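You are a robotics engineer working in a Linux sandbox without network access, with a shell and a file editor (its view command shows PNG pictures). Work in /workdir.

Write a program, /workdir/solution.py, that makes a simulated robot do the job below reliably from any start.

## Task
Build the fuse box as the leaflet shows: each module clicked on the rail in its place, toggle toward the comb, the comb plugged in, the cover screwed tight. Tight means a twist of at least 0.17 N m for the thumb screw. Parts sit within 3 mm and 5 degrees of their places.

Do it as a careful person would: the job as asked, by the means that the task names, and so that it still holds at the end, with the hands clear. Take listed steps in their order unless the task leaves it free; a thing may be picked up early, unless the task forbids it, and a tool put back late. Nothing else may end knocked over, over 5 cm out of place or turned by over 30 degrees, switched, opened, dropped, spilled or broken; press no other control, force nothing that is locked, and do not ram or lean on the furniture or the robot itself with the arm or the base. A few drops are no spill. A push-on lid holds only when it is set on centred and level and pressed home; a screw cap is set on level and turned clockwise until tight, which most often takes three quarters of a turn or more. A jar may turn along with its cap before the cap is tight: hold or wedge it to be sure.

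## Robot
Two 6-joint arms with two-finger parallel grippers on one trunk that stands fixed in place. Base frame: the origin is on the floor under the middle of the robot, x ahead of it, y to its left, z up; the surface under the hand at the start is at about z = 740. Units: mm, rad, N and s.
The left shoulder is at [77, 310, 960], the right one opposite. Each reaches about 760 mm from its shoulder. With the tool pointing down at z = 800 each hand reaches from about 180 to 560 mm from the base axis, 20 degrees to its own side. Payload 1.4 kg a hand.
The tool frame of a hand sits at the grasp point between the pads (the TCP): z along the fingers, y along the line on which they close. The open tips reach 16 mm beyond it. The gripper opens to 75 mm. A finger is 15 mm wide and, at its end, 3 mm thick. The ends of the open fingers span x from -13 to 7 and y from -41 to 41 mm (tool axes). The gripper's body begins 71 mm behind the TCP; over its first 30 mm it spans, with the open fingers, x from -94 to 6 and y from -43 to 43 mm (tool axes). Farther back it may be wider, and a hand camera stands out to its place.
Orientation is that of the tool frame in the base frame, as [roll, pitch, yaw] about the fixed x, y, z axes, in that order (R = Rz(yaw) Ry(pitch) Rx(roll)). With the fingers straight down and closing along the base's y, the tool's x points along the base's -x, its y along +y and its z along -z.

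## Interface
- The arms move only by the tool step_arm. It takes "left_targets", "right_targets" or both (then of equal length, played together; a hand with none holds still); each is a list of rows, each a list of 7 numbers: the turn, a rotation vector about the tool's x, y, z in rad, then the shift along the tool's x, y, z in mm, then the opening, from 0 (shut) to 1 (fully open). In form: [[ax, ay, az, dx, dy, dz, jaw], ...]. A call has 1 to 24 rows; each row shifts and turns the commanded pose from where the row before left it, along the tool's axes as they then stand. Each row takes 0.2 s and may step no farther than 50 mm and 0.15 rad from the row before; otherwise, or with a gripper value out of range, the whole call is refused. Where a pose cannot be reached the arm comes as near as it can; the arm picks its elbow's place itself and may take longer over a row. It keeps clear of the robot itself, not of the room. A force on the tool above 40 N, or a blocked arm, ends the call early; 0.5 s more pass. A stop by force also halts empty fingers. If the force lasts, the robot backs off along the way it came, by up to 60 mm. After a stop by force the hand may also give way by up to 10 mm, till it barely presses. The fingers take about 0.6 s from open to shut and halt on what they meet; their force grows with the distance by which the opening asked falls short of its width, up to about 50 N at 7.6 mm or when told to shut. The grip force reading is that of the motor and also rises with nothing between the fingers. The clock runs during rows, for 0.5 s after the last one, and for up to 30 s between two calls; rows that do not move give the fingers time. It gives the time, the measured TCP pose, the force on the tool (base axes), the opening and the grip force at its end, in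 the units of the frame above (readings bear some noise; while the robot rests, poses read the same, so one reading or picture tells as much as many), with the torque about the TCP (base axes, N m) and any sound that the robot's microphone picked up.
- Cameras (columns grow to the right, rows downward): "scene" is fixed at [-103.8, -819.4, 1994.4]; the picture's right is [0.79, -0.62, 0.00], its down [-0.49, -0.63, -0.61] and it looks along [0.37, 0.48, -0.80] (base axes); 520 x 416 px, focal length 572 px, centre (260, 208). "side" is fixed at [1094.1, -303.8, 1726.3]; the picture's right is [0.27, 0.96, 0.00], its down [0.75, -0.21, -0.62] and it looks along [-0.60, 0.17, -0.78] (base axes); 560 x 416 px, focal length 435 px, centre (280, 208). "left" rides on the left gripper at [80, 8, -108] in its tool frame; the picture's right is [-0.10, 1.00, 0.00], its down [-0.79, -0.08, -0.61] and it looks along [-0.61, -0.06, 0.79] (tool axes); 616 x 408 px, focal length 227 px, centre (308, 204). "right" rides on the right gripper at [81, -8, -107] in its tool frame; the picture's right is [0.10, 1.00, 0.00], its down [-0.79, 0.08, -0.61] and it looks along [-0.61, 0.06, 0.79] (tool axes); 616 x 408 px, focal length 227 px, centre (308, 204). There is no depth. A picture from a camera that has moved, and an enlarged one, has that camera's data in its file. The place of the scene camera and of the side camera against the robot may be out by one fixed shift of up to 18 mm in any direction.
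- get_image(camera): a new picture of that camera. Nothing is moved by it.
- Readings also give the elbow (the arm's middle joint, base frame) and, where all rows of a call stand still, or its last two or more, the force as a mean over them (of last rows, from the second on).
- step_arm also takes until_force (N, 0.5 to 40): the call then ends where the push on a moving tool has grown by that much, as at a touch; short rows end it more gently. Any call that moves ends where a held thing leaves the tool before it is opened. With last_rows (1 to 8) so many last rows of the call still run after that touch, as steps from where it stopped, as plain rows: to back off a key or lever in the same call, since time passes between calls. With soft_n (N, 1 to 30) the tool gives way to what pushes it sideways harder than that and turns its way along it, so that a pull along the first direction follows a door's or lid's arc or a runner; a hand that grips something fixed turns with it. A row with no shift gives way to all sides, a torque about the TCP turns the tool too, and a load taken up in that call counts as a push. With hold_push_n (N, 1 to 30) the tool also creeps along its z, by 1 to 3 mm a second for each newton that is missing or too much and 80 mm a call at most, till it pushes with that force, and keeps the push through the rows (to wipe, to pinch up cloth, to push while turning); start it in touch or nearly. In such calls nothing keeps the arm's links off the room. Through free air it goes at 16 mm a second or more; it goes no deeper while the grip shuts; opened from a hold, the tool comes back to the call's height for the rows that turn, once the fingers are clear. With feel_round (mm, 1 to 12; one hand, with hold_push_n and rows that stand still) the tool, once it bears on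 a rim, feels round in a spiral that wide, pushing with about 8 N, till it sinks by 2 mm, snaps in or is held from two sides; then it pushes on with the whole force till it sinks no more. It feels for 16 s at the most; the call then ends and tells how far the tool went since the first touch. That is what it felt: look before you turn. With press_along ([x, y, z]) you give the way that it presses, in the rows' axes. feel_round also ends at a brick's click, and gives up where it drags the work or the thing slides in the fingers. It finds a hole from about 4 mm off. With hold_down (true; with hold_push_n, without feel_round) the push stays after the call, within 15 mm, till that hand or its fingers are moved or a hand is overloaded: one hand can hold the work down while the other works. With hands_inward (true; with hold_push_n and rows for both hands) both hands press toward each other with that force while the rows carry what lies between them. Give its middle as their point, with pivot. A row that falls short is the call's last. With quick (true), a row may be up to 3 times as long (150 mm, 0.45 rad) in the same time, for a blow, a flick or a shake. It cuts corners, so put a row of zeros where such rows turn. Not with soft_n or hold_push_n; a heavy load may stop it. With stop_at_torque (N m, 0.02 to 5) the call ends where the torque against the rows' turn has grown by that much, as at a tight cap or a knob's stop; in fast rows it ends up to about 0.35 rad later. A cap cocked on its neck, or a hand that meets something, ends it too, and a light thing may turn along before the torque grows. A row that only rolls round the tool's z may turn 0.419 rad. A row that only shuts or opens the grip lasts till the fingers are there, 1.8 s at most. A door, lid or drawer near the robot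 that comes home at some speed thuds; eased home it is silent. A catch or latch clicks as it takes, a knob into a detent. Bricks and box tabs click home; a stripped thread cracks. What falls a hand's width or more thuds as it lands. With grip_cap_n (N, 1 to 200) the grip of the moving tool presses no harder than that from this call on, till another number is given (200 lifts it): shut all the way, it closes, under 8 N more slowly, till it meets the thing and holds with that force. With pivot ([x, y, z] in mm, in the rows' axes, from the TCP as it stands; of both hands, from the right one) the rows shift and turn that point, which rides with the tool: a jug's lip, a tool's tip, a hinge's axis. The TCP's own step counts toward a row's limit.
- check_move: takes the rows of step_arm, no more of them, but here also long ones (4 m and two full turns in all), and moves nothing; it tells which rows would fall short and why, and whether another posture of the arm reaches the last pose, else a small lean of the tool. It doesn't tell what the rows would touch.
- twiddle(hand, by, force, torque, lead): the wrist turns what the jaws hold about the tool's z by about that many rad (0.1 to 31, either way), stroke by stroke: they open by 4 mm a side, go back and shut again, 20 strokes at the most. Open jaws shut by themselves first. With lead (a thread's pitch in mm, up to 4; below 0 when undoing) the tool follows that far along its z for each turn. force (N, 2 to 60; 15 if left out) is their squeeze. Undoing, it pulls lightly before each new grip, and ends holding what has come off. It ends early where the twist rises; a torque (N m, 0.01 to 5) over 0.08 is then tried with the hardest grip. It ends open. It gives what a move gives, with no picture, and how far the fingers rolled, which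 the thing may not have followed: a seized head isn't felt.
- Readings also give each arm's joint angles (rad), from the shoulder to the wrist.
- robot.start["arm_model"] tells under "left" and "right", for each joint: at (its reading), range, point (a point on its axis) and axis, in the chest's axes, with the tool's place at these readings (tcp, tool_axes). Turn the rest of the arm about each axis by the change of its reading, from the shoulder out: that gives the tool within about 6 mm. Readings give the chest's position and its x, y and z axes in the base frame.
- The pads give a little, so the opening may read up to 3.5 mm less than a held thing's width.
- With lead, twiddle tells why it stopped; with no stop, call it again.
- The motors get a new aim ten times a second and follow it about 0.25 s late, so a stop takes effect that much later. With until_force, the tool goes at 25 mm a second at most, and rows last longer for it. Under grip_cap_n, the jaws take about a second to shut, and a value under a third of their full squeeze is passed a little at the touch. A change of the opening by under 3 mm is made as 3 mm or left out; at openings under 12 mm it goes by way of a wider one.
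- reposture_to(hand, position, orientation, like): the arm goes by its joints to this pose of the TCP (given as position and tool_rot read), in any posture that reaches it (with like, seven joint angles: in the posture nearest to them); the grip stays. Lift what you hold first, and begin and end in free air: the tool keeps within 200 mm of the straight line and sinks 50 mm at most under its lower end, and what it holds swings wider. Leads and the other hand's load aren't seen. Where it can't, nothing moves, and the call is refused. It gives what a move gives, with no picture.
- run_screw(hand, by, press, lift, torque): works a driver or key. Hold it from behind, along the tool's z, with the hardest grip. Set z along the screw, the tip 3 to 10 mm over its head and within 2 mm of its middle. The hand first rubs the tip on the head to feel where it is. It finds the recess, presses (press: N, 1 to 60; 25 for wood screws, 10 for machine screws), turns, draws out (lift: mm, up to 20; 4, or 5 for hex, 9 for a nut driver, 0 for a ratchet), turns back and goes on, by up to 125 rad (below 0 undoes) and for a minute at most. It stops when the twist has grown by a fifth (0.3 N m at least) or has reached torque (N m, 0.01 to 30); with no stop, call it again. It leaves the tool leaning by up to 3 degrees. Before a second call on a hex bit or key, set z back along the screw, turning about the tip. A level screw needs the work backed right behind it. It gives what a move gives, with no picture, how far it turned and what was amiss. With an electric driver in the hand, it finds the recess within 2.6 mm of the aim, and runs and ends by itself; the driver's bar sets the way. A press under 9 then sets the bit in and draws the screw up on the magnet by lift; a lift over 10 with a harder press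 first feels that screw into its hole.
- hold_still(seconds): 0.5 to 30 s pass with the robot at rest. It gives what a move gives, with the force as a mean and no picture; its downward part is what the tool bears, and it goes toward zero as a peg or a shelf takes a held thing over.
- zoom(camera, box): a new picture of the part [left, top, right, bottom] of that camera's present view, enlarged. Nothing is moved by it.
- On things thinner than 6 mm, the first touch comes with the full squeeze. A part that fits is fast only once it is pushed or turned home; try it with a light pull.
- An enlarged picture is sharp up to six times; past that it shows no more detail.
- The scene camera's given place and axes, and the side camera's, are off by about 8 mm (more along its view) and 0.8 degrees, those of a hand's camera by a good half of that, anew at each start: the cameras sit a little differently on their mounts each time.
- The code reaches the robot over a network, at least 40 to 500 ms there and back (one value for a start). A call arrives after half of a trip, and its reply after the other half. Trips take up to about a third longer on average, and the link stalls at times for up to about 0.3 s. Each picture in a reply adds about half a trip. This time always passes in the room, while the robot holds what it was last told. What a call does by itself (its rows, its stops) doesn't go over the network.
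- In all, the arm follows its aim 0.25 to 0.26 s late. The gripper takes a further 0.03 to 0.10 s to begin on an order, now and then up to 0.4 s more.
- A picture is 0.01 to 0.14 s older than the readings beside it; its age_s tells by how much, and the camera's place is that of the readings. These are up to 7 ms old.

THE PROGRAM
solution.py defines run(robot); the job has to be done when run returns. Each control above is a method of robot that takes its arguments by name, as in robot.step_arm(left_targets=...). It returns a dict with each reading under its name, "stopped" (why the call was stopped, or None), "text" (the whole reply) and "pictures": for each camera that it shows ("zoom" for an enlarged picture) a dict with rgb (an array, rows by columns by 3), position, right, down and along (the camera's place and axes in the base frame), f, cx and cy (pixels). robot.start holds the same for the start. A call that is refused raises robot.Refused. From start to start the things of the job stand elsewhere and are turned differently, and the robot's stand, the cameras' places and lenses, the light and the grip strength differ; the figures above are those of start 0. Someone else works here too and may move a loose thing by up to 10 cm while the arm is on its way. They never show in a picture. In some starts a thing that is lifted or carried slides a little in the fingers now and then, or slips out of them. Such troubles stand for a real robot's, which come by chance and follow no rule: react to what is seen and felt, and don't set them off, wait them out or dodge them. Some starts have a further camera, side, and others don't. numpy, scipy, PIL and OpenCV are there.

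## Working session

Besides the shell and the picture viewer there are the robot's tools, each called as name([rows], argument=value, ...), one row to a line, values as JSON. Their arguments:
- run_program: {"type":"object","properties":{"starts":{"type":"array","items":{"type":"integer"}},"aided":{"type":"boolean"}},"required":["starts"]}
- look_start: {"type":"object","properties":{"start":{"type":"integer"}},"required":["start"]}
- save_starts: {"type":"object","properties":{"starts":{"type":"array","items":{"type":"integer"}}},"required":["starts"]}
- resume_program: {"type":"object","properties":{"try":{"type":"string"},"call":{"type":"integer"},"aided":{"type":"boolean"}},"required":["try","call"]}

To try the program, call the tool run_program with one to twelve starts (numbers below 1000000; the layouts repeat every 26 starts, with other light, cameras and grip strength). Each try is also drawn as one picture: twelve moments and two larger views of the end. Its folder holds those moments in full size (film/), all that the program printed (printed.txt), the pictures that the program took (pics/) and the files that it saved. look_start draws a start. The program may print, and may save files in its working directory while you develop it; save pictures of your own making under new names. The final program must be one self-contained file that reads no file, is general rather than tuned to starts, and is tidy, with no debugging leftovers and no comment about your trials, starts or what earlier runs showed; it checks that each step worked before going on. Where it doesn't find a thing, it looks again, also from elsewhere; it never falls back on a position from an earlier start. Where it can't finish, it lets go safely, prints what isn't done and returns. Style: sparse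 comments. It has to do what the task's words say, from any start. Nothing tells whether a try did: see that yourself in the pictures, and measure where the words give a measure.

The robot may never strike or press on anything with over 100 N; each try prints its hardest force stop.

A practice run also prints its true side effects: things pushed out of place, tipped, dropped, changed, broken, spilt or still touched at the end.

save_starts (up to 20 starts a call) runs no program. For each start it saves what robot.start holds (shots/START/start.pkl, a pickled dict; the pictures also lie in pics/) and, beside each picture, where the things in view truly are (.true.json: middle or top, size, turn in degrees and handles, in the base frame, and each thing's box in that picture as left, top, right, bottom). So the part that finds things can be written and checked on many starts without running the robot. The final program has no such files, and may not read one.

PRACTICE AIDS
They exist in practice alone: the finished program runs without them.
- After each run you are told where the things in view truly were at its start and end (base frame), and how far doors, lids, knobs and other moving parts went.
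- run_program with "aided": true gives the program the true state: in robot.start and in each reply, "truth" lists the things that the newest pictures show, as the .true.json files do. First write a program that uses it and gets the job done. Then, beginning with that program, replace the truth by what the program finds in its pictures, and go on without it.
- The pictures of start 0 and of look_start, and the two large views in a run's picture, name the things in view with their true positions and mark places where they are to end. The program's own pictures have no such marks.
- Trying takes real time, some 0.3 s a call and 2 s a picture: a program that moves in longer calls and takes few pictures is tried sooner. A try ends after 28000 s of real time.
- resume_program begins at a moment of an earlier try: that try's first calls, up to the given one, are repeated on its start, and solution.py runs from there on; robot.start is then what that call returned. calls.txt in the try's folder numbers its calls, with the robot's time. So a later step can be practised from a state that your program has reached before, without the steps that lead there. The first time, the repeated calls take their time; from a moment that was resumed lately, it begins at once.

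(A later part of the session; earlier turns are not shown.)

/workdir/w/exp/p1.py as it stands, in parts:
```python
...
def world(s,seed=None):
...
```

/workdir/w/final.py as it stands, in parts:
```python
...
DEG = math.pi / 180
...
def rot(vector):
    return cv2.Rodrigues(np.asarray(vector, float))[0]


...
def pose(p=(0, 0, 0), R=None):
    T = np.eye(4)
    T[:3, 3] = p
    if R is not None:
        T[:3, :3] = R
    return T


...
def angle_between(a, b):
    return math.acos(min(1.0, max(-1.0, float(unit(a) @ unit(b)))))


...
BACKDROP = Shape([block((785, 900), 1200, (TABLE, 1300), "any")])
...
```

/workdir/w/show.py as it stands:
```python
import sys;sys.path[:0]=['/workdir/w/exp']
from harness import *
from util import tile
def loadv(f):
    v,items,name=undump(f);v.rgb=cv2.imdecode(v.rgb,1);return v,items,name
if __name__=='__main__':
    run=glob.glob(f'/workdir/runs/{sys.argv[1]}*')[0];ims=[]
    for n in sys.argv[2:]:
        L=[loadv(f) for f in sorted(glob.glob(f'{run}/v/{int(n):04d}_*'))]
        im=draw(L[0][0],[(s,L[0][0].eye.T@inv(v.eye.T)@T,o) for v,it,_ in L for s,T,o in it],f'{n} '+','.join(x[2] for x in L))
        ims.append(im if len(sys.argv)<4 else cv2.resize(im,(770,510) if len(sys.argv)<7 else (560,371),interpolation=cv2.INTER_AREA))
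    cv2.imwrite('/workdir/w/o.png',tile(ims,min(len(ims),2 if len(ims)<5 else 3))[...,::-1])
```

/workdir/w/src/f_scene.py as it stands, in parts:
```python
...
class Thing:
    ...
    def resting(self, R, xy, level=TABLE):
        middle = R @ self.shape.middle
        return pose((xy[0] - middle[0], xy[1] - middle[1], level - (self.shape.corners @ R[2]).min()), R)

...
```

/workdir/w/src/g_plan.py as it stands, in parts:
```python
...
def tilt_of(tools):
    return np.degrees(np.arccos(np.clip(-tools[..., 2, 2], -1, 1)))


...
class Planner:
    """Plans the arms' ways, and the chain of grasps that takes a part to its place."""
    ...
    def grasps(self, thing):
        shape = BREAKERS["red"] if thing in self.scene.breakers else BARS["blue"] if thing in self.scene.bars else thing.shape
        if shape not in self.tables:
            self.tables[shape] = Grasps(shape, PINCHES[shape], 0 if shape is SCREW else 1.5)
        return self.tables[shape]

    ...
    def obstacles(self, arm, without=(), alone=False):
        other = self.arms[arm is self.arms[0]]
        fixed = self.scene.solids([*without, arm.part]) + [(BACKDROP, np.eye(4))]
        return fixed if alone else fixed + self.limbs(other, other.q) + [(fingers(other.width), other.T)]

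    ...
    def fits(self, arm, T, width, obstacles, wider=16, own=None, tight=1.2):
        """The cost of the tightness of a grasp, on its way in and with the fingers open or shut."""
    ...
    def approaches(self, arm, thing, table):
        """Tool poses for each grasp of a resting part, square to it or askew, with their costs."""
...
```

```bash
cd /workdir/w/exp; cat > p8.py <<'E'
from p1 import *
S=world(14);P=Planner(S);S.box.T=pose([345,10,740],rot(Z*-90*DEG))
for t in S.parts+S.boards: t.T=None
def can(th):
    tb=P.grasps(th);obs=[o for o in P.obstacles(S.arms[0],[th],alone=True) if o[0] is not BACKDROP];best=[]
    for arm in S.arms:
        tools,cost=P.approaches(arm,th,tb);cost=cost+tb.cost[:,None]
        best+=[(cost[g,v],arm,g,tools[g,v]) for g,v in zip(*np.nonzero(np.isfinite(cost)))]
    for k,(c,arm,g,T) in enumerate(sorted(best,key=lambda b:b[0])[:600]):
        if P.fits(arm,T,tb.width[g],obs,own=(th.shape,th.T))<np.inf: return f' w{tb.width[g]:.0f}t{tilt_of(T):.0f}k{angle_between(T[:3,1],(th.T@tb.G[g])[:3,1])/DEG:.0f}'.ljust(10)
    return ' -'.ljust(10)
cases={'comb':(S.comb,0),'combup':(S.comb,1),'sup':(S.screws[0],0),'sdown':(S.screws[0],1),'slie':(S.screws[0],2),'bar':(S.bars[0],1),'barup':(S.bars[0],0),'brk':(S.breakers[0],1),'mod':(S.module,0)}
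P.bold=True
for n in sys.argv[1:]:
    th,r=cases[n]
    for x in (640,660,680,700,720,740):
        s=''
        for yaw in (0,30,45,60,75,90,105):
            th.T=th.resting(rot(Z*yaw*DEG)@th.rests[r],(S.arms[0].kin.points[0][0]+x,310));s+=can(th)
        print(n,x,s,flush=True)
    th.T=None
E
export OMP_NUM_THREADS=1; python3 p8.py bar barup mod > a.log & python3 p8.py sup sdown slie comb > b.log; wait; cat a.log b.log
```

```text
bar 640  w28t45k0  w28t45k0  w28t45k0  w70t45k0  w70t45k0  w70t45k0  w70t45k0 
bar 660  w28t45k0  w28t45k0  w28t45k12 w28t45k25 w70t45k0  w70t45k0  w70t45k0 
bar 680  w28t45k0  w28t45k12 w28t45k25 -         -         -         -        
bar 700  w28t45k0  -         -         -         -         -         -        
bar 720  -         -         -         -         -         -         -        
bar 740  -         -         -         -         -         -         -        
barup 640  w12t45k0  w12t45k0  w12t45k0  w70t45k0  w70t45k0  w70t45k0  w70t45k0 
barup 660  w12t45k0  w12t45k0  w12t49k4  w12t30k16 w70t45k0  w70t45k0  w70t45k0 
barup 680  w12t45k0  w12t50k3  w12t50k13 w12t48k22 w70t51k2  w70t51k0  w70t51k1 
barup 700  w12t51k0  w12t47k9  w12t52k18 w12t51k24 w12t48k40 w12t44k42 w12t54k34
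barup 720  w12t51k0  w12t50k30 w12t52k34 w12t51k36 w12t48k48 w12t51k50 w12t48k48
barup 740  -         -         w12t57k48 w12t56k47 -         -         -        
mod 640  w45t45k0  w50t48k5  w50t45k0  w50t45k0  w50t30k0  w50t30k0  w50t45k0 
mod 660  w23t45k12 w23t45k12 w50t45k0  w50t45k0  w50t45k0  w50t45k0  w50t45k0 
mod 680  w23t45k12 w23t45k12 w50t49k4  w50t45k0  w50t45k0  w50t45k0  w50t45k0 
mod 700  w23t45k12 w23t45k12 w50t54k9  w50t50k3  w50t45k0  w50t45k0  w50t45k0 
mod 720  w23t51k12 w23t51k12 w23t50k13 w50t51k12 w50t51k2  w50t51k0  w50t51k1 
mod 740  -         w23t51k12 -         w50t54k13 -         -         -        
sup 640  w24t45k0  w24t45k0  w24t45k0  w24t45k0  w24t45k0  w24t45k0  w24t45k0 
sup 660  w24t45k0  w24t45k0  w24t45k0  w24t45k0  w24t45k0  w24t45k0  w24t45k0 
sup 680  w24t51k0  w24t51k0  w24t51k1  w24t51k0  w24t51k1  w24t51k0  w24t51k1 
sup 700  w24t54k27 w24t54k27 w24t54k29 w24t54k27 w24t54k29 w24t54k27 w24t54k29
sup 720  -         -         -         -         -         -         -        
sup 740  -         -         -         -         -         -         -        
sdown 640  w4t41k0   w4t41k0   w4t41k6   w4t41k0   w4t41k6   w4t41k0   w4t41k6  
sdown 660  w4t41k0   w4t41k0   w4t41k6   w4t41k0   w4t41k6   w4t41k0   w4t41k6  
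sdown 680  w4t49k0   w4t49k0   w4t49k8   w4t49k0   w4t49k8   w4t49k0   w4t49k8  
sdown 700  -         -         -         -         -         -         -        
sdown 720  -         -         -         -         -         -         -        
sdown 740  -         -         -         -         -         -         -        
slie 640  w24t26k28 w24t29k17 w4t45k12  w24t45k0  w24t45k0  w24t45k0  w24t45k0 
slie 660  -         w24t45k20 w24t45k14 w4t45k0   w24t45k0  w24t45k0  w24t45k0 
slie 680  -         -         w24t47k25 w24t47k17 w24t49k5  w4t45k0   w24t49k5 
slie 700  -         -         -         -         -         -         -        
slie 720  -         -         -         -         -         -         -        
slie 740  -         -         -         -         -         -         -        
comb 640  w12t30k0  w12t45k0  w12t45k0  w12t48k5  w12t42k21 w12t30k26 w12t29k21
comb 660  w12t45k0  w12t45k0  w12t45k0  w12t49k13 w12t44k25 w12t43k28 w12t44k25
comb 680  w12t45k0  w12t45k0  w12t49k4  w12t45k19 w12t47k27 w12t34k36 w12t47k27
comb 700  w12t45k0  w12t45k0  w12t45k13 w12t48k22 w12t34k34 -         w12t45k39
comb 720  w12t45k0  w12t47k9  w12t46k24 w12t50k43 -         -         -        
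comb 740  w12t49k0  w12t49k26 w12t50k32 -         -         -         -        
```

```bash
cd /workdir/w; sed -n '/\[87[0-9]\]/,/\[960\]/p' /workdir/runs/050_start41/log.txt | cut -c1-170 | head -50; ls /workdir/runs/050_start41/v | grep -i comb | head -40; python3 show.py 050_start41 881 889 
```

```text
[876] box left 0.44 off [ 0.2  0.4 -0.6  2.5 -0.   0.6]
[877] inspect red breaker 0.49 [-0.1 -0.   0.1  0.2 -0.   0.3]
[877] == STATE red breaker t 1264.7 cpu 161.14 wall 1583.7
[877] chain comb ['left 12.0 air', 'right 6.6 fit']
[881] track comb 0.23 [ 0.3 -2.4 -3.4] z 736.7
[889] detect comb 0.33 (array([324.2, 471.8, 746.8]), array([0., 0., 1.]))
[896] detect comb 0.4 (array([326.3, 475.5, 745.7]), array([-0.,  1., -0.]))
[896] chain comb ['left 12.0 air', 'right 6.6 fit']
[899] track comb 0.27 [ 0.6  1.6 -2.9] z 737.1
[907] detect comb 0.32 (array([324.6, 471.9, 748.4]), array([0., 0., 1.]))
[914] detect comb 0.4 (array([325.7, 475.4, 745.9]), array([-0.,  1., -0.]))
[914] chain comb ['left 12.0 air', 'right 6.6 fit']
[917] track comb 0.27 [ 0.9  1.8 -2.7] z 737.5
[925] detect comb 0.33 (array([324.2, 472. , 748. ]), array([0., 0., 1.]))
[932] detect comb 0.39 (array([326.3, 476.2, 745.8]), array([-0.,  1., -0.]))
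[932] chain comb ['left 12.0 air', 'right 6.6 fit']
[935] track comb 0.24 [ 0.4  0.8 -3. ] z 736.9
[943] detect comb 0.31 (array([324.6, 472.2, 746.4]), array([0.1, 0.1, 1. ]))
[950] detect comb 0.37 (array([326.4, 475.4, 745.9]), array([-0.,  1., -0.]))
[958] detect comb 0.36 (array([326.4, 475.4, 745.9]), array([-0.,  1., -0.]))
[958] detect comb 0.38 (array([326.4, 475.4, 745.9]), array([-0.,  1., -0.]))
[958] chain comb ['left 12.0 air', 'right 6.6 fit']
[961] track comb 0.25 [ 0.3  1.5 -2.8] z 737.3
[969] detect comb 0.33 (array([324.5, 471.9, 748.4]), array([-0.,  0.,  1.]))
[976] detect comb 0.39 (array([326.1, 475.7, 745.7]), array([-0.,  1., -0.]))
[976] chain comb ['left 12.0 air', 'right 6.6 fit']
[979] track comb 0.23 [ 1.1  0.4 -3.1] z 737.1
[987] detect comb 0.34 (array([324.9, 472.2, 747.6]), array([-0.,  0.,  1.]))
[994] detect comb 0.39 (array([326.3, 476. , 745.9]), array([-0.,  1., -0.]))
[994] chain comb ['left 12.0 air', 'right 6.6 fit']
[997] track comb 0.27 [ 0.7  1.2 -2.6] z 737.5
[1005] detect comb 0.32 (array([324.2, 472.1, 748.4]), array([-0.,  0.,  1.]))
[1012] detect comb 0.38 (array([326.1, 476. , 745.8]), array([-0.,  1., -0.]))
[1012] chain comb ['left 12.0 air', 'right 6.6 fit']
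[1015] track comb 0.23 [ 1.5  0.3 -3.4] z 736.7
[1023] detect comb 0.31 (array([324.4, 472.1, 748.5]), array([0., 0., 1.]))
[1030] detect comb 0.4 (array([326. , 475.8, 746.1]), array([-0.,  1., -0.]))
[1030] chain comb ['left 12.0 air', 'right 6.6 fit']
[1033] track comb 0.26 [ 0.9  1.3 -2.9] z 737.4
[1041] detect comb 0.32 (array([323.8, 472.2, 748.5]), array([0., 0., 1.]))
[1048] detect comb 0.4 (array([326.1, 475.8, 746.5]), array([-0.,  1., -0.]))
[1048] chain comb ['left 12.0 air', 'right 6.6 fit']
[1051] track comb 0.24 [ 1.3  0.4 -3.2] z 737.0
[1059] detect comb 0.34 (array([324.9, 472.1, 748.1]), array([0., 0., 1.]))
[1066] detect comb 0.43 (array([326.2, 475.6, 746. ]), array([-0.,  1., -0.]))
[1066] chain comb ['left 12.0 air', 'right 6.6 fit']
[1069] track comb 0.25 [ 0.7  1.5 -2.9] z 737.3
[1077] detect comb 0.33 (array([324.8, 472.3, 748.3]), array([-0.,  0.,  1.]))
[1084] detect comb 0.4 (array([326.2, 475.8, 745.9]), array([-0.,  1., -0.]))
[1084] chain comb ['left 12.0 air', 'right 6.6 fit']
0088_track_comb.pkl
0090_track_comb.pkl
0120_track_comb.pkl
0127_find_comb.pkl
0134_find_comb.pkl
0881_track_comb.pkl
0889_find_comb.pkl
0896_find_comb.pkl
0899_track_comb.pkl
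0907_find_comb.pkl
0914_find_comb.pkl
0917_track_comb.pkl
0925_find_comb.pkl
0932_find_comb.pkl
0935_track_comb.pkl
0943_find_comb.pkl
0950_find_comb.pkl
0958_find_comb.pkl
0961_track_comb.pkl
0969_find_comb.pkl
0976_find_comb.pkl
0979_track_comb.pkl
0987_find_comb.pkl
0994_find_comb.pkl
0997_track_comb.pkl
1005_find_comb.pkl
1012_find_comb.pkl
1015_track_comb.pkl
1023_find_comb.pkl
1030_find_comb.pkl
1033_track_comb.pkl
1041_find_comb.pkl
1048_find_comb.pkl
1051_track_comb.pkl
1059_find_comb.pkl
1066_find_comb.pkl
1069_track_comb.pkl
1077_find_comb.pkl
1084_find_comb.pkl
1087_track_comb.pkl
```

```bash
cd /workdir/w; cat src/d_fit.py; sed -n 1,45p src/b_shape.py
```

```text
from c_models import *

# ---------------------------------------------------------------- pictures and model fitting

class Guess:
    """A pose under estimation, with its prior. Without a spread it is held fixed."""

    def __init__(self, T, mm=None, deg=None, about=(0, 0, 0), start=None):
        self.T, self.prior, self.about = (T if start is None else start).copy(), T.copy(), np.array(about, float)
        self.weight = None
        if mm is not None:
            spread = np.concatenate([np.broadcast_to(mm, 3), np.broadcast_to(deg, 3) * DEG])
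            self.weight = np.diag(1 / spread ** 2)

    def centre(self):
        return apply(self.T, self.about)

    def offset(self):
        return np.concatenate([self.centre() - apply(self.prior, self.about), rotvec(self.T[:3, :3] @ self.prior[:3, :3].T)])

    def nudge(self, d):
        self.T = shift(*d[:3]) @ turn(d[3:], self.centre()) @ self.T


def camera_pose(picture):
    R = np.column_stack([picture["right"], picture["down"], picture["along"]]).astype(float)
    u, _, vt = np.linalg.svd(R)
    return pose(picture["position"], u @ vt)


def find_blobs(image, paint):
    u, v, top = chroma(image)
    if paint in ("black", "white"):
        small = cv2.resize(image, None, fx=0.25, fy=0.25, interpolation=cv2.INTER_AREA).clip(0, 255).astype(np.uint8)
        around = cv2.resize(cv2.medianBlur(small, 41), image.shape[1::-1]).astype(np.float32) + 10
        if paint == "black":
            masks = [(top < share * around.max(axis=2)) & (v < tint) for share, tint in ((0.6, 0.12), (0.8, 0.02))]
        else:
            masks = [(image[..., 2] > share * around[..., 2]) & (np.hypot(u, v) < 0.13) for share in (1.0, 1.3)]
    else:
        pu, pv = PAINTS[paint][:2]
        size = math.hypot(pu, pv)
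        share, off = (u * pu + v * pv) / size ** 2, np.abs(u * pv - v * pu) / size
        masks = [(share > least) & (off < 0.04 + 0.14 * share) & (top > 45) for least in (0.55, 0.75)]
    found = []
    for mask in masks:
        mask = cv2.morphologyEx(mask.astype(np.uint8), cv2.MORPH_CLOSE, np.ones((3, 3)))
        _, _, stats, middles = cv2.connectedComponentsWithStats(cv2.morphologyEx(mask, cv2.MORPH_OPEN, np.ones((2, 2))))
        found += [(2 * middle, 4.0 * area) for middle, area in zip(middles[1:], stats[1:, 4]) if area > 10]
    return found


class View:
    """A picture with the estimate of the pose that it was taken from."""

    def __init__(self, picture, eye, gains=1.0):
        self.f, self.c = float(picture["f"]), np.array([picture["cx"], picture["cy"]]) - 0.5
        self.rgb = np.asarray(picture["rgb"])
        self.size = np.array(self.rgb.shape[1::-1])
        self.eye, self.riders = eye, []
        self.balance(gains)

    def balance(self, gains):
        self.gains, self._levels, self._blobs = np.float32(gains), [], {}

    def blobs(self, paint):
        """Patches of a paint: the middle and the area of each, in pixels."""
        if paint not in self._blobs:
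            self._blobs[paint] = find_blobs(self.level(1).astype(np.float32), paint)
        return self._blobs[paint]

    def level(self, k):
        if not self._levels:
            raw = self.rgb.astype(np.float32)
            glare = np.clip(np.maximum((raw.min(axis=2, keepdims=True) - 215) / 30, (raw - 232) / 18), 0, 1)
            raw *= self.gains + glare * (1 - self.gains)
            self._levels.append(cv2.convertScaleAbs(cv2.GaussianBlur(raw, (0, 0), 0.6)))
        while len(self._levels) <= k:
            self._levels.append(cv2.pyrDown(self._levels[-1]))
        return self._levels[k]

    def sample(self, uv, k=0):
        flat = (uv / 2 ** k).reshape(len(uv), -1, 2).astype(np.float32)
        out = cv2.remap(self.level(k), flat, None, cv2.INTER_LINEAR, borderMode=cv2.BORDER_REPLICATE)
        return out.reshape(*uv.shape[:-1], 3).astype(np.float32)

    def pixels(self, local):
        return local[..., :2] / np.maximum(local[..., 2:], 1e-3) * self.f + self.c

    def project(self, points):
        return self.pixels(apply(inv(self.eye.T), points))

    def rays(self, uv):
        uv = np.asarray(uv, float)
        return np.concatenate([(uv - self.c) / self.f, np.ones((*uv.shape[:-1], 1))], axis=-1)

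    def on_level(self, uv, height):
        d = self.rays(uv) @ self.eye.T[:3, :3].T
        return self.eye.T[:3, 3] + d * (height - self.eye.T[2, 3]) / np.minimum(d[..., 2:], -1e-3)

    def scale(self, point):
        """Pixels per mm at a point."""
        return self.f / max(apply(inv(self.eye.T), point)[2], 40.0)

    def inside(self, uv, border=3):
        return np.all((uv > border) & (uv < self.size - 1 - border), axis=-1)

    def hidden(self, local, others):
        """Which points (camera frame) lie behind other shapes."""
        out = np.zeros(len(local), bool)
        if not len(local):
            return out
        C = inv(self.eye.T)
        directions = local / np.linalg.norm(local, axis=1, keepdims=True)
        for shape, T, swell in self.riders + [(s, C @ T, w) for s, T, w in others]:
            middle = apply(T, shape.middle)
            reach, radius = np.linalg.norm(middle), shape.radius + 2 * swell
            near = ~out
            if reach > radius:
                near &= directions @ middle > math.sqrt(reach ** 2 - radius ** 2)
            if near.any():
                back = inv(T)
                out[near] = shape.bulk.cast(back[:3, 3], local[near] @ back[:3, :3].T, swell) > 1
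        return out


class Outline:
    """The points of a shape's edges that a view should show, with the paints on both sides."""

    def __init__(self, view, shape, T, others=(), k=0, most=260):
        M = inv(view.eye.T) @ T
        back = inv(M)
        eye = back[:3, 3]
        a, b, n1, n2 = np.moveaxis(shape.edges, 1, 0)
        front1, front2 = np.sum((eye - a) * n1, axis=1) > 0, np.sum((eye - a) * n2, axis=1) > 0
        smooth = np.sum(n1 * n2, axis=1) > 0.7
        index = np.flatnonzero(np.where(smooth, front1 ^ front2, front1 | front2))
        a, b = a[index], b[index]
        depth = np.maximum(apply(M, (a + b) / 2)[:, 2], 90)
        length = np.linalg.norm((b - a) @ M[:2, :3].T, axis=1) * view.f / depth
        ends = np.cumsum(length)
        spacing = max(3.0 * 2 ** k, ends[-1] / (30 * most))
        at = np.arange(0.5, ends[-1], spacing)
        which = np.searchsorted(ends, at)
        share = 1 - (ends[which] - at) / length[which]
        points = a[which] + share[:, None] * (b - a)[which]
        local = apply(M, points)
        framed = np.flatnonzero((local[:, 2] > 30) & view.inside(view.pixels(local)))
        self.count = 0
        if not len(framed):
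            return
        for budget in (int(2.2 * most), 8 * most):
            keep = framed[np.linspace(0, len(framed) - 1, min(len(framed), budget)).astype(int)]
            keep = keep[shape.cast(eye, points[keep] - eye) < 1 + 0.35 / local[keep, 2]]
            facing = len(keep)
            keep = keep[~view.hidden(local[keep], others)]
            if len(keep) > most / 2 or budget >= len(framed):
                break
        if not len(keep):
            return
        uv = view.pixels(local[keep])
        along = view.pixels(local[keep] + 1e-3 * (b - a)[which[keep]] @ M[:3, :3].T) - uv
        normal = along[:, ::-1] * [1, -1] / (np.linalg.norm(along, axis=1, keepdims=True) + 1e-12)
        side = 2.0 * 2 ** k * normal
        _, paint, faces = shape.cast(eye, view.rays(np.vstack([uv - side, uv + side])) @ back[:3, :3].T, faces=True)
        paint, faces = paint.reshape(2, -1), faces.reshape(2, -1, 3)
        same = paint[0] == paint[1]
        good = ~same | ((np.sum(faces[0] * faces[1], axis=1) < 0.75) & (paint[0] >= 0))
        self.shown = len(keep) / facing
        keep = keep[good]
        self.count = len(keep)
        self.mm = (np.linalg.norm(b - a, axis=1) / (length + 1e-9))[which[keep]] * spacing * max(1.0, len(framed) / budget)
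        self.points, self.uv, self.normal, self.paint = points[keep], uv[good], normal[good], paint[:, good]
        self.edge, self.share = index[which[keep]], share[keep]
        lit = (faces[1] - faces[0])[good] @ T[2, :3]
        self.lighter = np.where(same[good] & (np.abs(lit) > 0.6), np.sign(lit), 0)
        black = (self.paint == PAINT["black"]).astype(int)
        self.lighter = np.where(same[good], self.lighter, black[0] - black[1])

    def measure(self, view, k, reach):
        """Edges found along each normal: their offsets in pixels and how well each fits."""
        step = 2 ** k
        s = np.arange(-reach - 2, reach + 3) * step
        line = self.uv[:, None] + s[None, :, None] * self.normal[:, None]
        along = 1.3 * step * (self.normal[:, ::-1] * [1, -1])[:, None]
        before, on, after = view.sample(line - along, k), view.sample(line, k), view.sample(line + along, k)
        colour = (before + on + after) / 3
        rise = colour[:, 2:] - colour[:, :-2]
        noise = 5 + 0.045 * colour[:, 1:-1].mean(axis=2)
        across = np.sqrt(np.mean(rise ** 2, axis=2) + 2 * np.var(rise, axis=2))
        lengthwise = np.sqrt(np.mean((after - before)[:, 2:-2] ** 2, axis=2))
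        left, mid, right = across[:, :-2], across[:, 1:-1], across[:, 2:]
        self.offsets = s[2:-2] + step * np.clip(0.5 * (left - right) / np.minimum(left - 2 * mid + right, -1e-3), -0.5, 0.5)
        fit = ((mid >= left) & (mid > right)) * mid ** 2 / (mid ** 2 + noise[:, 1:-1] ** 2 + 2 * lengthwise ** 2)
        fit *= np.where(rise[:, 1:-1].sum(axis=2) * self.lighter[:, None] < 0, 0.35, 1.0)
        sides = colour[:, :-4], colour[:, 4:]
        for own, other in ((0, 1), (1, 0)):
            paint = np.where(self.paint[own] < 0, ANY, self.paint[own])[:, None]
            fit *= 0.2 + 0.8 * likeness(sides[own], paint)
            tinted = (self.paint[other] != self.paint[own])[:, None] & (PAINT_TABLE[paint, 2] > 0)
            fit *= np.where(tinted, 1 - 0.5 * likeness(sides[other], paint), 1.0)
        self.fits = fit * view.inside(line[:, 2:-2], 1)

    def scores(self, view, point):
        """How well each point lies on an edge of the picture, given a point at the shape's distance."""
        self.measure(view, 0, 3)
        return np.max(self.fits * np.exp(-0.5 * (self.offsets / max(1.1, 0.35 * view.scale(point))) ** 2), axis=1)


def edge_slopes(view, outline, world):
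    """Change of each edge offset (pixels) with a shift of its point in the base frame."""
    local = apply(inv(view.eye.T), world)
    n = outline.normal
    slope = np.column_stack([n, -np.sum(n * local[:, :2], axis=1) / local[:, 2]]) * view.f / local[:, 2:]
    return slope @ view.eye.T[:3, :3].T


def fit(sights, mm, least=0.0):
    """Adjusts the poses of shapes and cameras so that model edges meet picture edges.

    sights: (view, shape, guess, shapes in the way); mm: how far off the edges may be at first."""
    free = list({id(g): g for view, _, guess, _ in sights for g in (guess, view.eye) if g.weight is not None}.values())
    column = {id(g): slice(6 * i, 6 * i + 6) for i, g in enumerate(free)}
    scales = [view.scale(apply(guess.T, shape.middle)) for view, shape, guess, _ in sights]
    information = np.zeros((6 * len(free),) * 2)
    while True:
        last = mm * max(scales) < 3.5 or mm <= least
        terms = []
        for (view, shape, guess, others), scale in zip(sights, scales):
            pixels = max(mm * scale, 2.0)
            k = int(np.clip(math.ceil(math.log2(pixels / 9)), 0, 2))
            outline = Outline(view, shape, guess.T, others, k, 260 + 4 * len(shape.solids))
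            if outline.count < 4:
                continue
            outline.measure(view, k, min(14, math.ceil(pixels / 2 ** k) + 1))
            world = apply(guess.T, outline.points)
            slope = edge_slopes(view, outline, world)
            J = np.zeros((outline.count, 6 * len(free)))
            for g, sign in ((guess, 1), (view.eye, -1)):
                if g.weight is not None:
                    J[:, column[id(g)]] = sign * np.hstack([slope, np.cross(world - g.centre(), slope)])
            terms.append((outline, J, pixels, 2 ** k))
        prior, pull = np.zeros_like(information), np.zeros(6 * len(free))
        for g in free:
            prior[column[id(g)], column[id(g)]] = g.weight
            pull[column[id(g)]] = -g.weight @ g.offset()
        d = np.zeros(6 * len(free))
        for share in (0.6, 0.6, 0.45, 0.45, 0.33, 0.33, 0.25, 0.25):
            information, target = prior.copy(), pull.copy()
            for outline, J, pixels, step in terms:
                width = max(share * pixels, 0.6 * step)
                w = outline.fits * np.exp(-0.5 * ((outline.offsets - (J @ d)[:, None]) / width) ** 2)
                total = w.sum(axis=1) + 1e-9
                weight = total / (total + 0.2) / (2 * width + 0.3) ** 2
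                information += J.T @ (J * weight[:, None])
                target += J.T @ (weight * (w * outline.offsets).sum(axis=1) / total)
            d = np.linalg.solve(information, target)
        for g in free:
            g.nudge(d[column[id(g)]])
        if last:
            break
        mm *= 0.45
    if free:
        covariance = np.linalg.inv(information)
        for g in free:
            g.covariance = covariance[column[id(g)], column[id(g)]]


def speck(view, T):
    """How clearly something small and light shows where the top of a screw's knob should be."""
    grid = np.moveaxis(np.mgrid[-18:18.1:0.5, -18:18.1:0.5, 0:1][..., 0], 0, -1)
    radius, top = np.linalg.norm(grid, axis=-1), apply(T, grid + SCREW.high[2] * Z)
    uv, inner = view.project(top), radius < 7.5
    if (unit(view.eye.T[:3, 3] - T[:3, 3]) @ T[:3, 2] < 0.7 or not view.inside(uv[inner]).all()
            or view.hidden(apply(inv(view.eye.T), top[inner][::20]), []).any()):
        return 0.0
    light = np.where(radius < 10, view.sample(uv).min(axis=-1), 255).astype(np.uint8)
    specks = cv2.morphologyEx(light, cv2.MORPH_TOPHAT, cv2.getStructuringElement(cv2.MORPH_ELLIPSE, (15, 15)))
    return np.percentile(specks[inner], 95) / (np.median(light[inner]) + 20.0)


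def agreement(view, shape, T, others=()):
    """How well a view shows a shape at a pose (0 to 1), and on how many edge points that rests."""
    outline = Outline(view, shape, T, others)
    if outline.count < 6:
        return 0.0, 0
    score = float(outline.scores(view, apply(T, shape.middle)).mean())
    if shape is SCREW and score > 0.2:  # one that stands on its head has the same outline from above
        score *= float(np.interp(speck(view, T), (0.17, 0.36), (1.0, 0.35)))
    return score, outline.count


class Finder:
    """Slides shapes over a picture, to find poses that are too far off for fitting."""

    BINS = 8

    def __init__(self, view, shape, middle, mm):
        scale = view.scale(middle)
        self.view, self.shape, self.mm = view, shape, mm
        self.k = k = int(np.clip(round(math.log2(scale * np.clip(max(shape.radius / 24, mm / 25), 0.9, 4.5))), 0, 3))
        image, pad = view.level(k), (1.5 * shape.radius + mm) * scale / 2 ** k + 8
        centre, size = view.project(middle) / 2 ** k, np.array(image.shape[1::-1])
        self.corner = np.clip(centre - pad, 0, size - 8).astype(int)
        (left, top), (right, bottom) = self.corner, np.clip(centre + pad, self.corner + 8, size).astype(int)
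        self.image = image[top:bottom, left:right].astype(np.float32)
        gx, gy = cv2.Sobel(self.image, -1, 1, 0, scale=0.25), cv2.Sobel(self.image, -1, 0, 1, scale=0.25)
        xx, yy, xy = (gx * gx).mean(axis=2), (gy * gy).mean(axis=2), (gx * gy).mean(axis=2)
        power = xx + yy + (8 + 0.06 * self.image.mean(axis=2)) ** 2
        self.edges = []
        for a in np.arange(self.BINS) * math.pi / self.BINS:
            c, s = math.cos(a), math.sin(a)
            response = ((c * c * xx + s * s * yy + 2 * c * s * xy) / power) ** 3
            self.edges.append(cv2.GaussianBlur(response.astype(np.float32), (0, 0), 0.9))
        self.paints = {}

    def paint_map(self, paint):
        if paint not in self.paints:
            self.paints[paint] = likeness(self.image, np.array(paint)).astype(np.float32)
        return self.paints[paint]

    @staticmethod
    def gather(image, uv, reach, blank):
        """Sum of an image over points, for every shift within reach."""
        low, high = uv.min(axis=0) - reach, uv.max(axis=0) + reach + 1
        M = np.float32([[1, 0, -low[0]], [0, 1, -low[1]]])
        part = cv2.warpAffine(image, M, tuple(int(v) for v in high - low), flags=cv2.INTER_NEAREST, borderValue=blank)
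        windows = np.lib.stride_tricks.sliding_window_view(part, (2 * reach + 1,) * 2)
        at = uv - low - reach
        return windows[at[:, 1], at[:, 0]].sum(axis=0)

    def slide(self, T, others=()):
        """The best score for shifts of a pose on its level, and the pose that gives it."""
        view, shape, step = self.view, self.shape, 2 ** self.k
        outline = Outline(view, shape, T, others, self.k, most=130)
        if outline.count < 8:
            return 0.0, T
        middle = apply(T, shape.middle)
        reach = int(min(60, self.mm * view.scale(middle) / step + 1))
        uv = outline.uv / step - self.corner
        bins = np.round(np.arctan2(outline.normal[:, 1], outline.normal[:, 0]) / math.pi * self.BINS).astype(int) % self.BINS
        cells = np.round(uv).astype(int)
        edges = sum(self.gather(self.edges[b], cells[bins == b], reach, 0.15) for b in np.unique(bins)) / outline.count
        paints = outline.paint.ravel()
        sides = np.round(np.vstack([uv - 2 * outline.normal, uv + 2 * outline.normal])).astype(int)
        opposite = outline.paint[::-1].ravel()
        colour, total = 0.0, 1e-9
        for paint in np.unique(paints[(paints >= 0) & (paints != ANY)]):
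            own, beside = paints == paint, (opposite == paint) & (paints < 0)
            weight = math.sqrt(own.sum())
            agree = self.gather(self.paint_map(paint), sides[own], reach, 0.3) / own.sum()
            if beside.any():
                agree = agree - 0.5 * self.gather(self.paint_map(paint), sides[beside], reach, 0.3) / own.sum()
            colour, total = colour + weight * agree, total + weight
        score = edges * (0.25 + np.maximum(colour / total, 0))
        row, col = np.unravel_index(score.argmax(), score.shape)
        moved = view.on_level(view.project(middle) + (np.array([col, row]) - reach) * step, middle[2])
        return float(score[row, col]), shift(*moved - middle) @ T
from a_geom import *

# ---------------------------------------------------------------- solid models

# Paint: chroma (red-green, yellow-blue), the share of it left in glare, and the range of brightness.
PAINTS = {
    "white": (-0.08, -0.09, -0.2, 45, 999),
    "black": (-0.07, -0.12, -0.2, 0, 160),
    "steel": (0.0, 0.0, 0.0, 0, 999),
    "wood": (0.10, 0.27, 0.5, 25, 999),
    "blue": (-0.23, -0.52, 0.3, 30, 999),
    "green": (-0.56, 0.27, 0.3, 30, 999),
    "red": (0.72, 0.36, 0.5, 40, 999),
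    "orange": (0.40, 0.53, 0.65, 40, 999),
    "yellow": (0.13, 0.68, 0.5, 40, 999),
    "copper": (0.46, 0.46, 0.6, 25, 999),
    "any": (0.0, 0.0, 0.0, 0, 999),
}
PAINT = {name: k for k, name in enumerate(PAINTS)}
PAINT_TABLE = np.array(list(PAINTS.values()), np.float32)
ANY = PAINT["any"]


def chroma(rgb):
    r, g, b = rgb[..., 0], rgb[..., 1], rgb[..., 2]
    b = np.where((b > 245) & (r < 185), np.maximum(b, 1.45 * g), b)  # an overexposed blue turns cyan
    top = np.maximum(np.maximum(r, g), b)
    return (r - g) / (top + 20), ((r + g) / 2 - b) / (top + 20), top


def likeness(rgb, paint):
    """How well colours agree with paints, from 0 to 1."""
    u, v, top = chroma(rgb)
    pu, pv, least, low, high = np.moveaxis(PAINT_TABLE[paint], -1, 0)
    share = np.clip((u * pu + v * pv) / (pu * pu + pv * pv + 1e-6), least, 1.25)
    off = ((u - share * pu) ** 2 + (v - share * pv) ** 2) / 0.11 ** 2
    off = off + (np.maximum(np.maximum(low - top, top - high), 0) / 30) ** 2
    glare = np.where((top > 245) & (high > 245), 0.5, 0.0)
    return np.where(paint == ANY, 1.0, np.maximum(1 / (1 + off * off), glare))


class Solid:
    """A convex piece. Flat marks are seen but not bumped into; plain pieces show no edges."""

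    def __init__(self, corners, paint, flat=False, plain=False):
```

```bash
cd /workdir/w; python3 show.py 050_start41 881 899 896; grep -n "comb" /workdir/runs/050_start41/log.txt | sed -n '/\[1[34][0-9][0-9]\]/p' | cut -c1-150 | tail -24
```

```text
561:[1372] chain comb ['left 12.0 air', 'right 6.6 fit']
562:[1375] track comb 0.26 [ 0.7  1.1 -2.8] z 737.6
563:[1383] detect comb 0.34 (array([324.8, 472.1, 748.1]), array([-0.,  0.,  1.]))
564:[1390] detect comb 0.42 (array([326.6, 475.9, 745.9]), array([-0.,  1., -0.]))
565:[1390] chain comb ['left 12.0 air', 'right 6.6 fit']
566:[1393] track comb 0.26 [ 0.3  1.3 -3. ] z 737.1
567:[1401] detect comb 0.33 (array([324.5, 472.2, 747.8]), array([-0.,  0.,  1.]))
568:[1408] detect comb 0.39 (array([326.4, 476. , 746. ]), array([-0.,  1., -0.]))
569:[1408] TROUBLE Trying again: could not get a good grip on the comb.
572:[1416] chain comb ['left 12.0 air', 'right 6.6 fit']
573:[1421] track comb 0.59 [-1.2  1.  -0.4] z 739.5
574:[1423] track comb 0.45 [ 0.2 -1.  -1.1] z 738.2
576:[1428] closed comb 10.8 of 12.0
577:[1431] held comb 0.41 0.54 [-0.1 -0.3  0.1 -0.1  1.5 -0.3]
578:[1431] chain comb ['left 12.0 air', 'right 6.6 fit']
579:[1434] held comb 0.48 0.52 [ 0.3 -0.   0.2 -0.4 -0.6 -0.4]
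582:[1445] closed comb 5.9 of 6.6
583:[1451] held comb 0.34 0.42 [ 0.1  0.1  0.  -0.  -0.   0.4]
587:[1468] chain comb ['right 6.6 fit']
588:[1474] held comb 0.36 0.39 [0. 0. 0. 0. 0. 0.]
590:[1476] held comb 0.37 0.4 [0. 0. 0. 0. 0. 0.]
592:[1483] held comb 0.37 0.4 [0. 0. 0. 0. 0. 0.]
600:[1492] held comb 0.31 0.35 [-0.4 -0.2 -0.   0.   0.   0.2]
603:[1496] held comb 0.35 0.38 [0. 0. 0. 0. 0. 0.]
```

View /workdir/w/o.png

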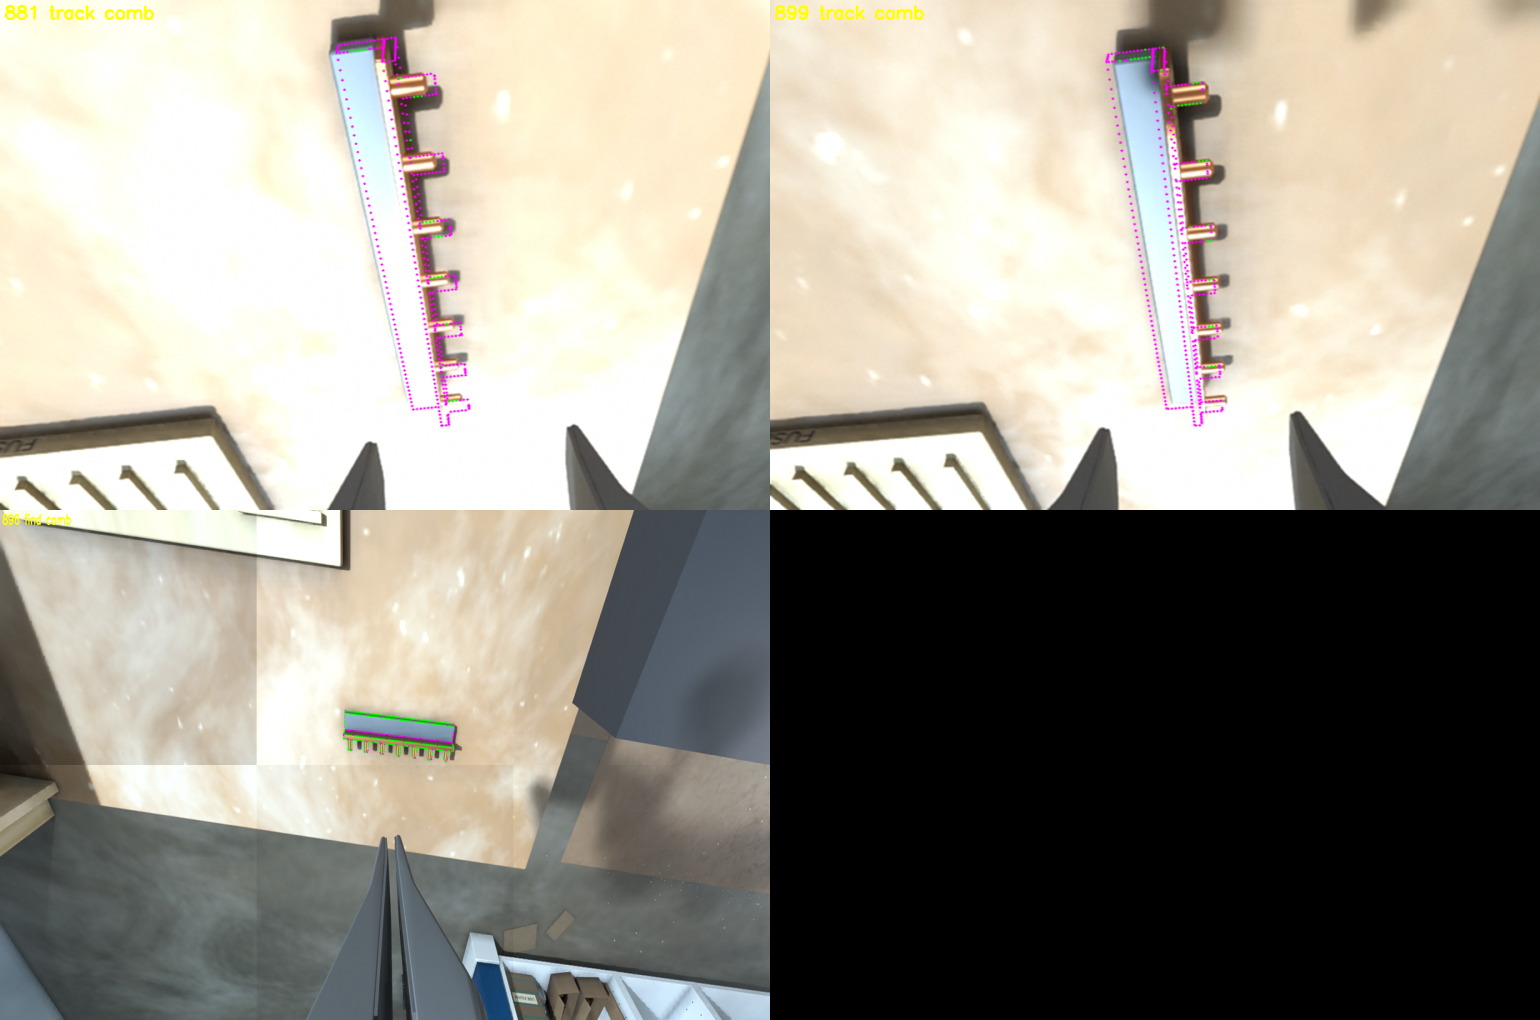

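```bash
cd /workdir/runs; echo ==45; awk -F'[][]' '$2>=725 && $2<=800' 050_start45/log.txt | cut -c1-170 | head -50; echo ==49; awk -F'[][]' '$2>=435 && $2<=475' 050_start49/log.txt | cut -c1-170 | head -30; echo ==52; awk -F'[][]' '$2>=812 && $2<=880' 050_start52/log.txt | cut -c1-170 | head -30; echo ==57; awk -F'[][]' '$2>=935 && $2<=975' 050_start57/log.txt | cut -c1-170 | head -30
```

```text
==45
[727] box left 0.52 off [-0.7 -1.   0.1 -0.8  2.   0.4]
[728] held yellow breaker 0.5 0.53 [0. 0. 0. 0. 0. 0.]
[728] aligned 25 [0.9 0.3 0.7 0.5 0.2 0.1]
[734] box left 0.52 off [-0.1 -0.2 -0.3  0.8  2.2  1.6]
[735] held yellow breaker 0.39 0.42 [0. 0. 0. 0. 0. 0.]
[735] aligned 6.5 [ 0.1 -0.9  1.  -0.1 -0.  -0. ]
[740] box left 0.52 off [-0.4  0.1 -0.1  2.3  2.3  1.5]
[741] held yellow breaker 0.42 0.45 [0. 0. 0. 0. 0. 0.]
[741] aligned 6.5 [ 0.2  0.4  1.2  0.2 -0.  -0.8]
[742]   dip [0. 0. 0.] [ 0.2 -0.3  5.8  0.1  0.  -0.8] [-4.7  7.7 -0.3]
[743]   feed 3.29 [ 0.8 -2.6  4.6 -0.4 -0.1  0. ] [  7.1 -12.1  -0.9]
[744]   feed 0.79 [ 0.8 -2.6  1.6 -0.5 -0.1  0. ] [  6.1 -10.9   2.3]
[745]   feed -1.71 [ 0.8 -2.7  1.6 -0.5 -0.1  0. ] [ 1.8 -5.1  5.7]
[746]   feed -4.21 [ 0.8 -2.7  1.5 -0.5 -0.1  0. ] [ 2.6 -4.5  6.1]
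[747]   press 8 [ 0.3 -2.5 -0.2] [ 1.2 -3.4 14.5]
[748]   press 13 [ 0.1 -2.2 -2.4] [ 0.6 -2.2 20.1]
[749]   press 18 [-1.3 -0.  -5. ] [-1.6  0.8 25.2]
[750]   press 22 [ -2.6   1.9 -10.5] [-1.6  0.8 28.3]
[751] STOP left stopped in row 3 (left hand): the arm was blocked; the commanded pose is now the measured one
[752]   press 26 [ 0.5 -3.8 -1.1] [ 0.2 -0.3  0.7]
[754] box left 0.53 off [ 0.5 -0.7  0.6 -1.2  0.1  0.5]
[755] held yellow breaker 0.38 0.42 [0. 0. 0. 0. 0. 0.]
[755] aligned 6.5 [-0.6  0.4  0.2  0.3  0.1  0.1]
[756]   dip [0. 0. 0.] [-0.3 -0.1  4.   0.3  0.2  0.1] [-6.3 10.6 -0.9]
[757]   feed 1.52 [ 0.5 -1.5  3.5 -0.   0.  -0.2] [  6.4 -11.6  -0.7]
[758]   feed -0.98 [ 0.8 -3.   2.4 -0.3 -0.   0.2] [ 7.  -9.2 -1.2]
[759]   feed -3.48 [ 0.4 -3.  -0.8 -0.5 -0.  -0.2] [ 4.7 -9.2  3.3]
[760]   press 8 [ 0.3 -3.5 -1.2] [-1.1  0.7  8.5]
[761]   press 13 [-0.  -3.  -2.1] [-0.2 -1.4 15.6]
[762]   press 18 [-1.  -1.9 -4.4] [ 0.8 -2.9 22. ]
[763]   press 22 [-2.1 -0.5 -5.6] [-0.5 -0.5 25.4]
[764]   press 26 [ -3.6   1.1 -10.4] [ 2.1 -4.4 30.3]
[765] STOP left stopped in row 3 (left hand): the arm was blocked; the commanded pose is now the measured one
[766]   press 30 [ 0.2 -4.6 -1. ] [-0.3  0.1  0.4]
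[770] box left 0.54 off [-0.3 -0.6  0.1  0.2  1.3  0.2]
[771] held yellow breaker 0.4 0.43 [0. 0. 0. 0. 0. 0.]
[771] aligned 6.5 [ 0.5 -0.1  2.5  0.2 -0.2 -0.6]
[772]   dip [0.  0.8 0. ] [ 1.9 -0.9  9.1  0.  -0.3 -0.7] [-5.4  6.9 -0.2]
[773]   feed 6.58 [ 3.  -3.6  8.3 -0.5 -0.5 -0.2] [  8.5 -11.8   0.1]
[774]   feed 4.08 [ 3.  -3.9  6.  -0.6 -0.5  0. ] [  7.2 -12.2   4. ]
[775]   feed 1.58 [ 2.9 -3.7  5.7 -0.6 -0.5  0. ] [ 5.1 -8.9  4.4]
[776]   feed -0.92 [ 2.7 -3.9  5.7 -0.7 -0.4 -0. ] [ 3.  -5.9  6.9]
[777]   press 3 [ 2.3 -4.3  5. ] [ 3.  -3.9 10.4]
[778]   press 6 [ 2.  -3.9  3.6] [ 4.  -5.3 15.4]
[780] box left 0.53 off [-0.8  0.3 -1.6  4.2  2.8 -0.7]
[781] held yellow breaker 0.4 0.43 [0. 0. 0. 0. 0. 0.]
[781]   stuck [ 3.1 -4.3  6.6 -0.9 -0.5  0.1]
[782]   press 8 [ 2.1 -3.7  3.6] [ 3.5 -5.3 16.2]
[783]   press 13 [ 1.7 -3.7  3.5] [ 0.3 -0.1 20.9]
[784]   press 18 [-0.  -1.9  1.4] [ 0.1  0.1 26.6]
==49
[435] held earth leakage module 0.54 0.58 [0. 0. 0. 0. 0. 0.]
[435] aligned 25 [ 0.6  0.2 -0.8  0.2  0.4 -0.2]
[439] box left 0.5 off [ 1.   0.8  0.3  4.5  2.2 -2.4]
[440] held earth leakage module 0.53 0.56 [0. 0. 0. 0. 0. 0.]
[440] aligned 6.5 [-1.9  0.9  1.3  0.2  0.5 -0.4]
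[445] box left 0.49 off [ 0.7 -0.1  0.2  4.   0.7 -2.4]
[446] held earth leakage module 0.53 0.56 [0. 0. 0. 0. 0. 0.]
[446] aligned 6.5 [-0.4  0.5 -1.5  0.1  0.4  0.4]
[447]   dip [0. 0. 0.] [ 0.3 -0.2  6.7 -0.1  0.2  0.5] [-2.2  2.3  0.9]
[448]   feed 4.16 [ 0.4 -0.2  6.4 -0.1  0.1  0.4] [ 0.7 -0.9  0.1]
[449]   feed 1.66 [ 0.2 -0.5  6.  -0.1  0.1  0.3] [0.8 0.3 4.1]
[450]   feed -0.84 [ 0.3 -0.5  5.1 -0.1 -0.   0.3] [-0.2 -1.   7.1]
[451]   press 3 [ 1.  -0.5  4.9] [ 2.1 -2.2  9.5]
[452]   press 6 [ 0.8 -0.3  4.4] [ 0.9 -1.  12. ]
[454] box left 0.48 off [ 0.8  0.1 -0.6  1.5  3.2 -1.5]
[455] held earth leakage module 0.52 0.56 [0. 0. 0. 0. 0. 0.]
[455]   stuck [-0.2 -0.4  5.  -0.  -0.1  0.1]
[456]   press 8 [ 0.3 -0.   3.5] [-0.8  0.2 13. ]
[457]   press 13 [-0.1  0.2  2. ] [ 0.3 -1.3 18.5]
[458] heard: snap
[458] STOP left stopped in row 3 (left hand): the force on the tool passed its limit at 40 N (the readings are from after the stop); the commanded pose is now the measure
[459]   press 18 [ 0.7 -0.4  0.2] [0.4 0.5 0.3]
[465] box left 0.5 off [ 0.3  0.5 -0.3  3.5  5.5  0.6]
[466] inspect earth leakage module 0.59 [-0.1  0.1  0.7 -0.7 -0.2 -0.3]
[466] == STATE earth leakage module t 666.6 cpu 112.7 wall 898.23
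[466] chain orange breaker ['left 44.8 fit']
[469] around breaker board 0.45 66 0.03 [ 3.3 -3.8  0.2]
[469] around blue breaker 0.45 33 0.01 [-1.1 -0.9 -0. ]
[469] around yellow breaker 0.53 117 0.18 [ 0.4  0.8 -1.2]
[469] around red breaker 0.56 346 0.06 [-1.5 -0.3  0.8]
==52
[814] around thumb screw 0.59 63 0.04 [-7.4 -2.9 -2.4]
[814] track comb 0.46 [-6.2 -0.5 -2.1] z 737.6
[816] track comb 0.52 [-0.5  0.7 -0.3] z 736.8
[822] at grasp [ 0.4  1.5  0.3 -0.  -0.3  0.2]
[823] closed comb 10.9 of 12.0
[826] held comb 0.19 0.56 [ 1.1  0.2 -0.2 -1.2  0.1  1.3]
[826] chain comb ['right 12.0 air', 'left 6.6 fit']
[829] held comb 0.38 0.41 [0. 0. 0. 0. 0. 0.]
[834] offered 0.43 0.58 0.43 0.4 [ 2.2  3.7  4.4 -0.7 -0.9  0.2] [-0.1  0.1  0.1 -0.7 -0.5 -0.3]
[837] offered 0.46 0.4 0.38 0.39 [-0.4 -0.  -0.5  0.3 -0.2  0.4] [-0.   0.2 -0.2 -0.2  0.1  0. ]
[844] closed comb 0.0 of 6.6
[846] TROUBLE Trying again: the fingers missed the comb.
[846] == STATE trouble t 1184.9 cpu 143.88 wall 1485.65
[851] STOP right stopped in row 5 (left hand): the held thing left the tool; the commanded pose is now the measured one
[859] box left 0.43 off [ 2.6 -0.5 -0.  -6.7 -0.5  1.5]
[859] chain comb ['right 12.0 air', 'left 6.6 fit']
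[864] held comb 0.4 0.43 [0. 0. 0. 0. 0. 0.]
[869] offered 0.44 0.57 0.43 0.38 [ 2.3  3.8  4.6  0.1 -0.7  0.1] [-0.  -0.2  0.2  0.1 -0.2 -0.4]
[872] offered 0.47 0.49 0.26 0.3 [ 0.4 -1.3 -0.3 -1.5 -0.2 -1. ] [-0.   2.  -1.4 -2.3  1.   1.6]
[879] closed comb 6.3 of 6.6
==57
[936] held cover 0.55 0.58 [0. 0. 0. 0. 0. 0.]
[936] under cover 0.31 289 79.2 [-0.  -0.  -0.  -0.  -0.1 -0. ] [ 1.3 -0.4  2.1 -0.2 -0.3  0.1]
[936] aligned 56 [ 3.   1.5  0.4  0.2 -0.5 -0.1]
[940] held cover 0.53 0.57 [0. 0. 0. 0. 0. 0.]
[940] under cover 0.34 302 60.4 [0. 0. 0. 0. 0. 0.] [ 0.5 -0.6  1.7 -0.2 -0.1  0.1]
[940] aligned 56 [ 0.9 -0.1 -0.5 -0.1 -0.  -0.1]
[947] held cover 0.57 0.6 [0. 0. 0. 0. 0. 0.]
[947] under cover 0.3 244 69.2 [-0.1 -0.  -0.1 -0.  -0.1 -0.1] [ 1.  -0.1  2.1 -0.1 -0.6  0.2]
[947] aligned 18 [-1.3 -0.7 -0.4 -0.1  0.6 -0.2]
[953] held cover 0.57 0.6 [0. 0. 0. 0. 0. 0.]
[953] under cover 0.28 236 65.2 [-0. -0.  0.  0. -0.  0.] [ 1.2  0.1  2.2  0.3 -0.6 -0.1]
[953] TROUBLE Trying again: the box was not seen under the cover.
[953] == STATE trouble t 1319.1 cpu 134.53 wall 1604.9
[966] box left 0.48 off [ 3.7  0.5 -0.5 -3.  -0.4  4.4]
[966] chain cover ['right 6.2 fit']
[972] held cover 0.53 0.56 [0. 0. 0. 0. 0. 0.]
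[974] held cover 0.53 0.56 [0. 0. 0. 0. 0. 0.]
[974] under cover 0.31 293 109.0 [ 0.1  0.   0.  -0.   0.1  0. ] [ 1.9 -0.7  1.2 -0.1 -0.2 -0.1]
```

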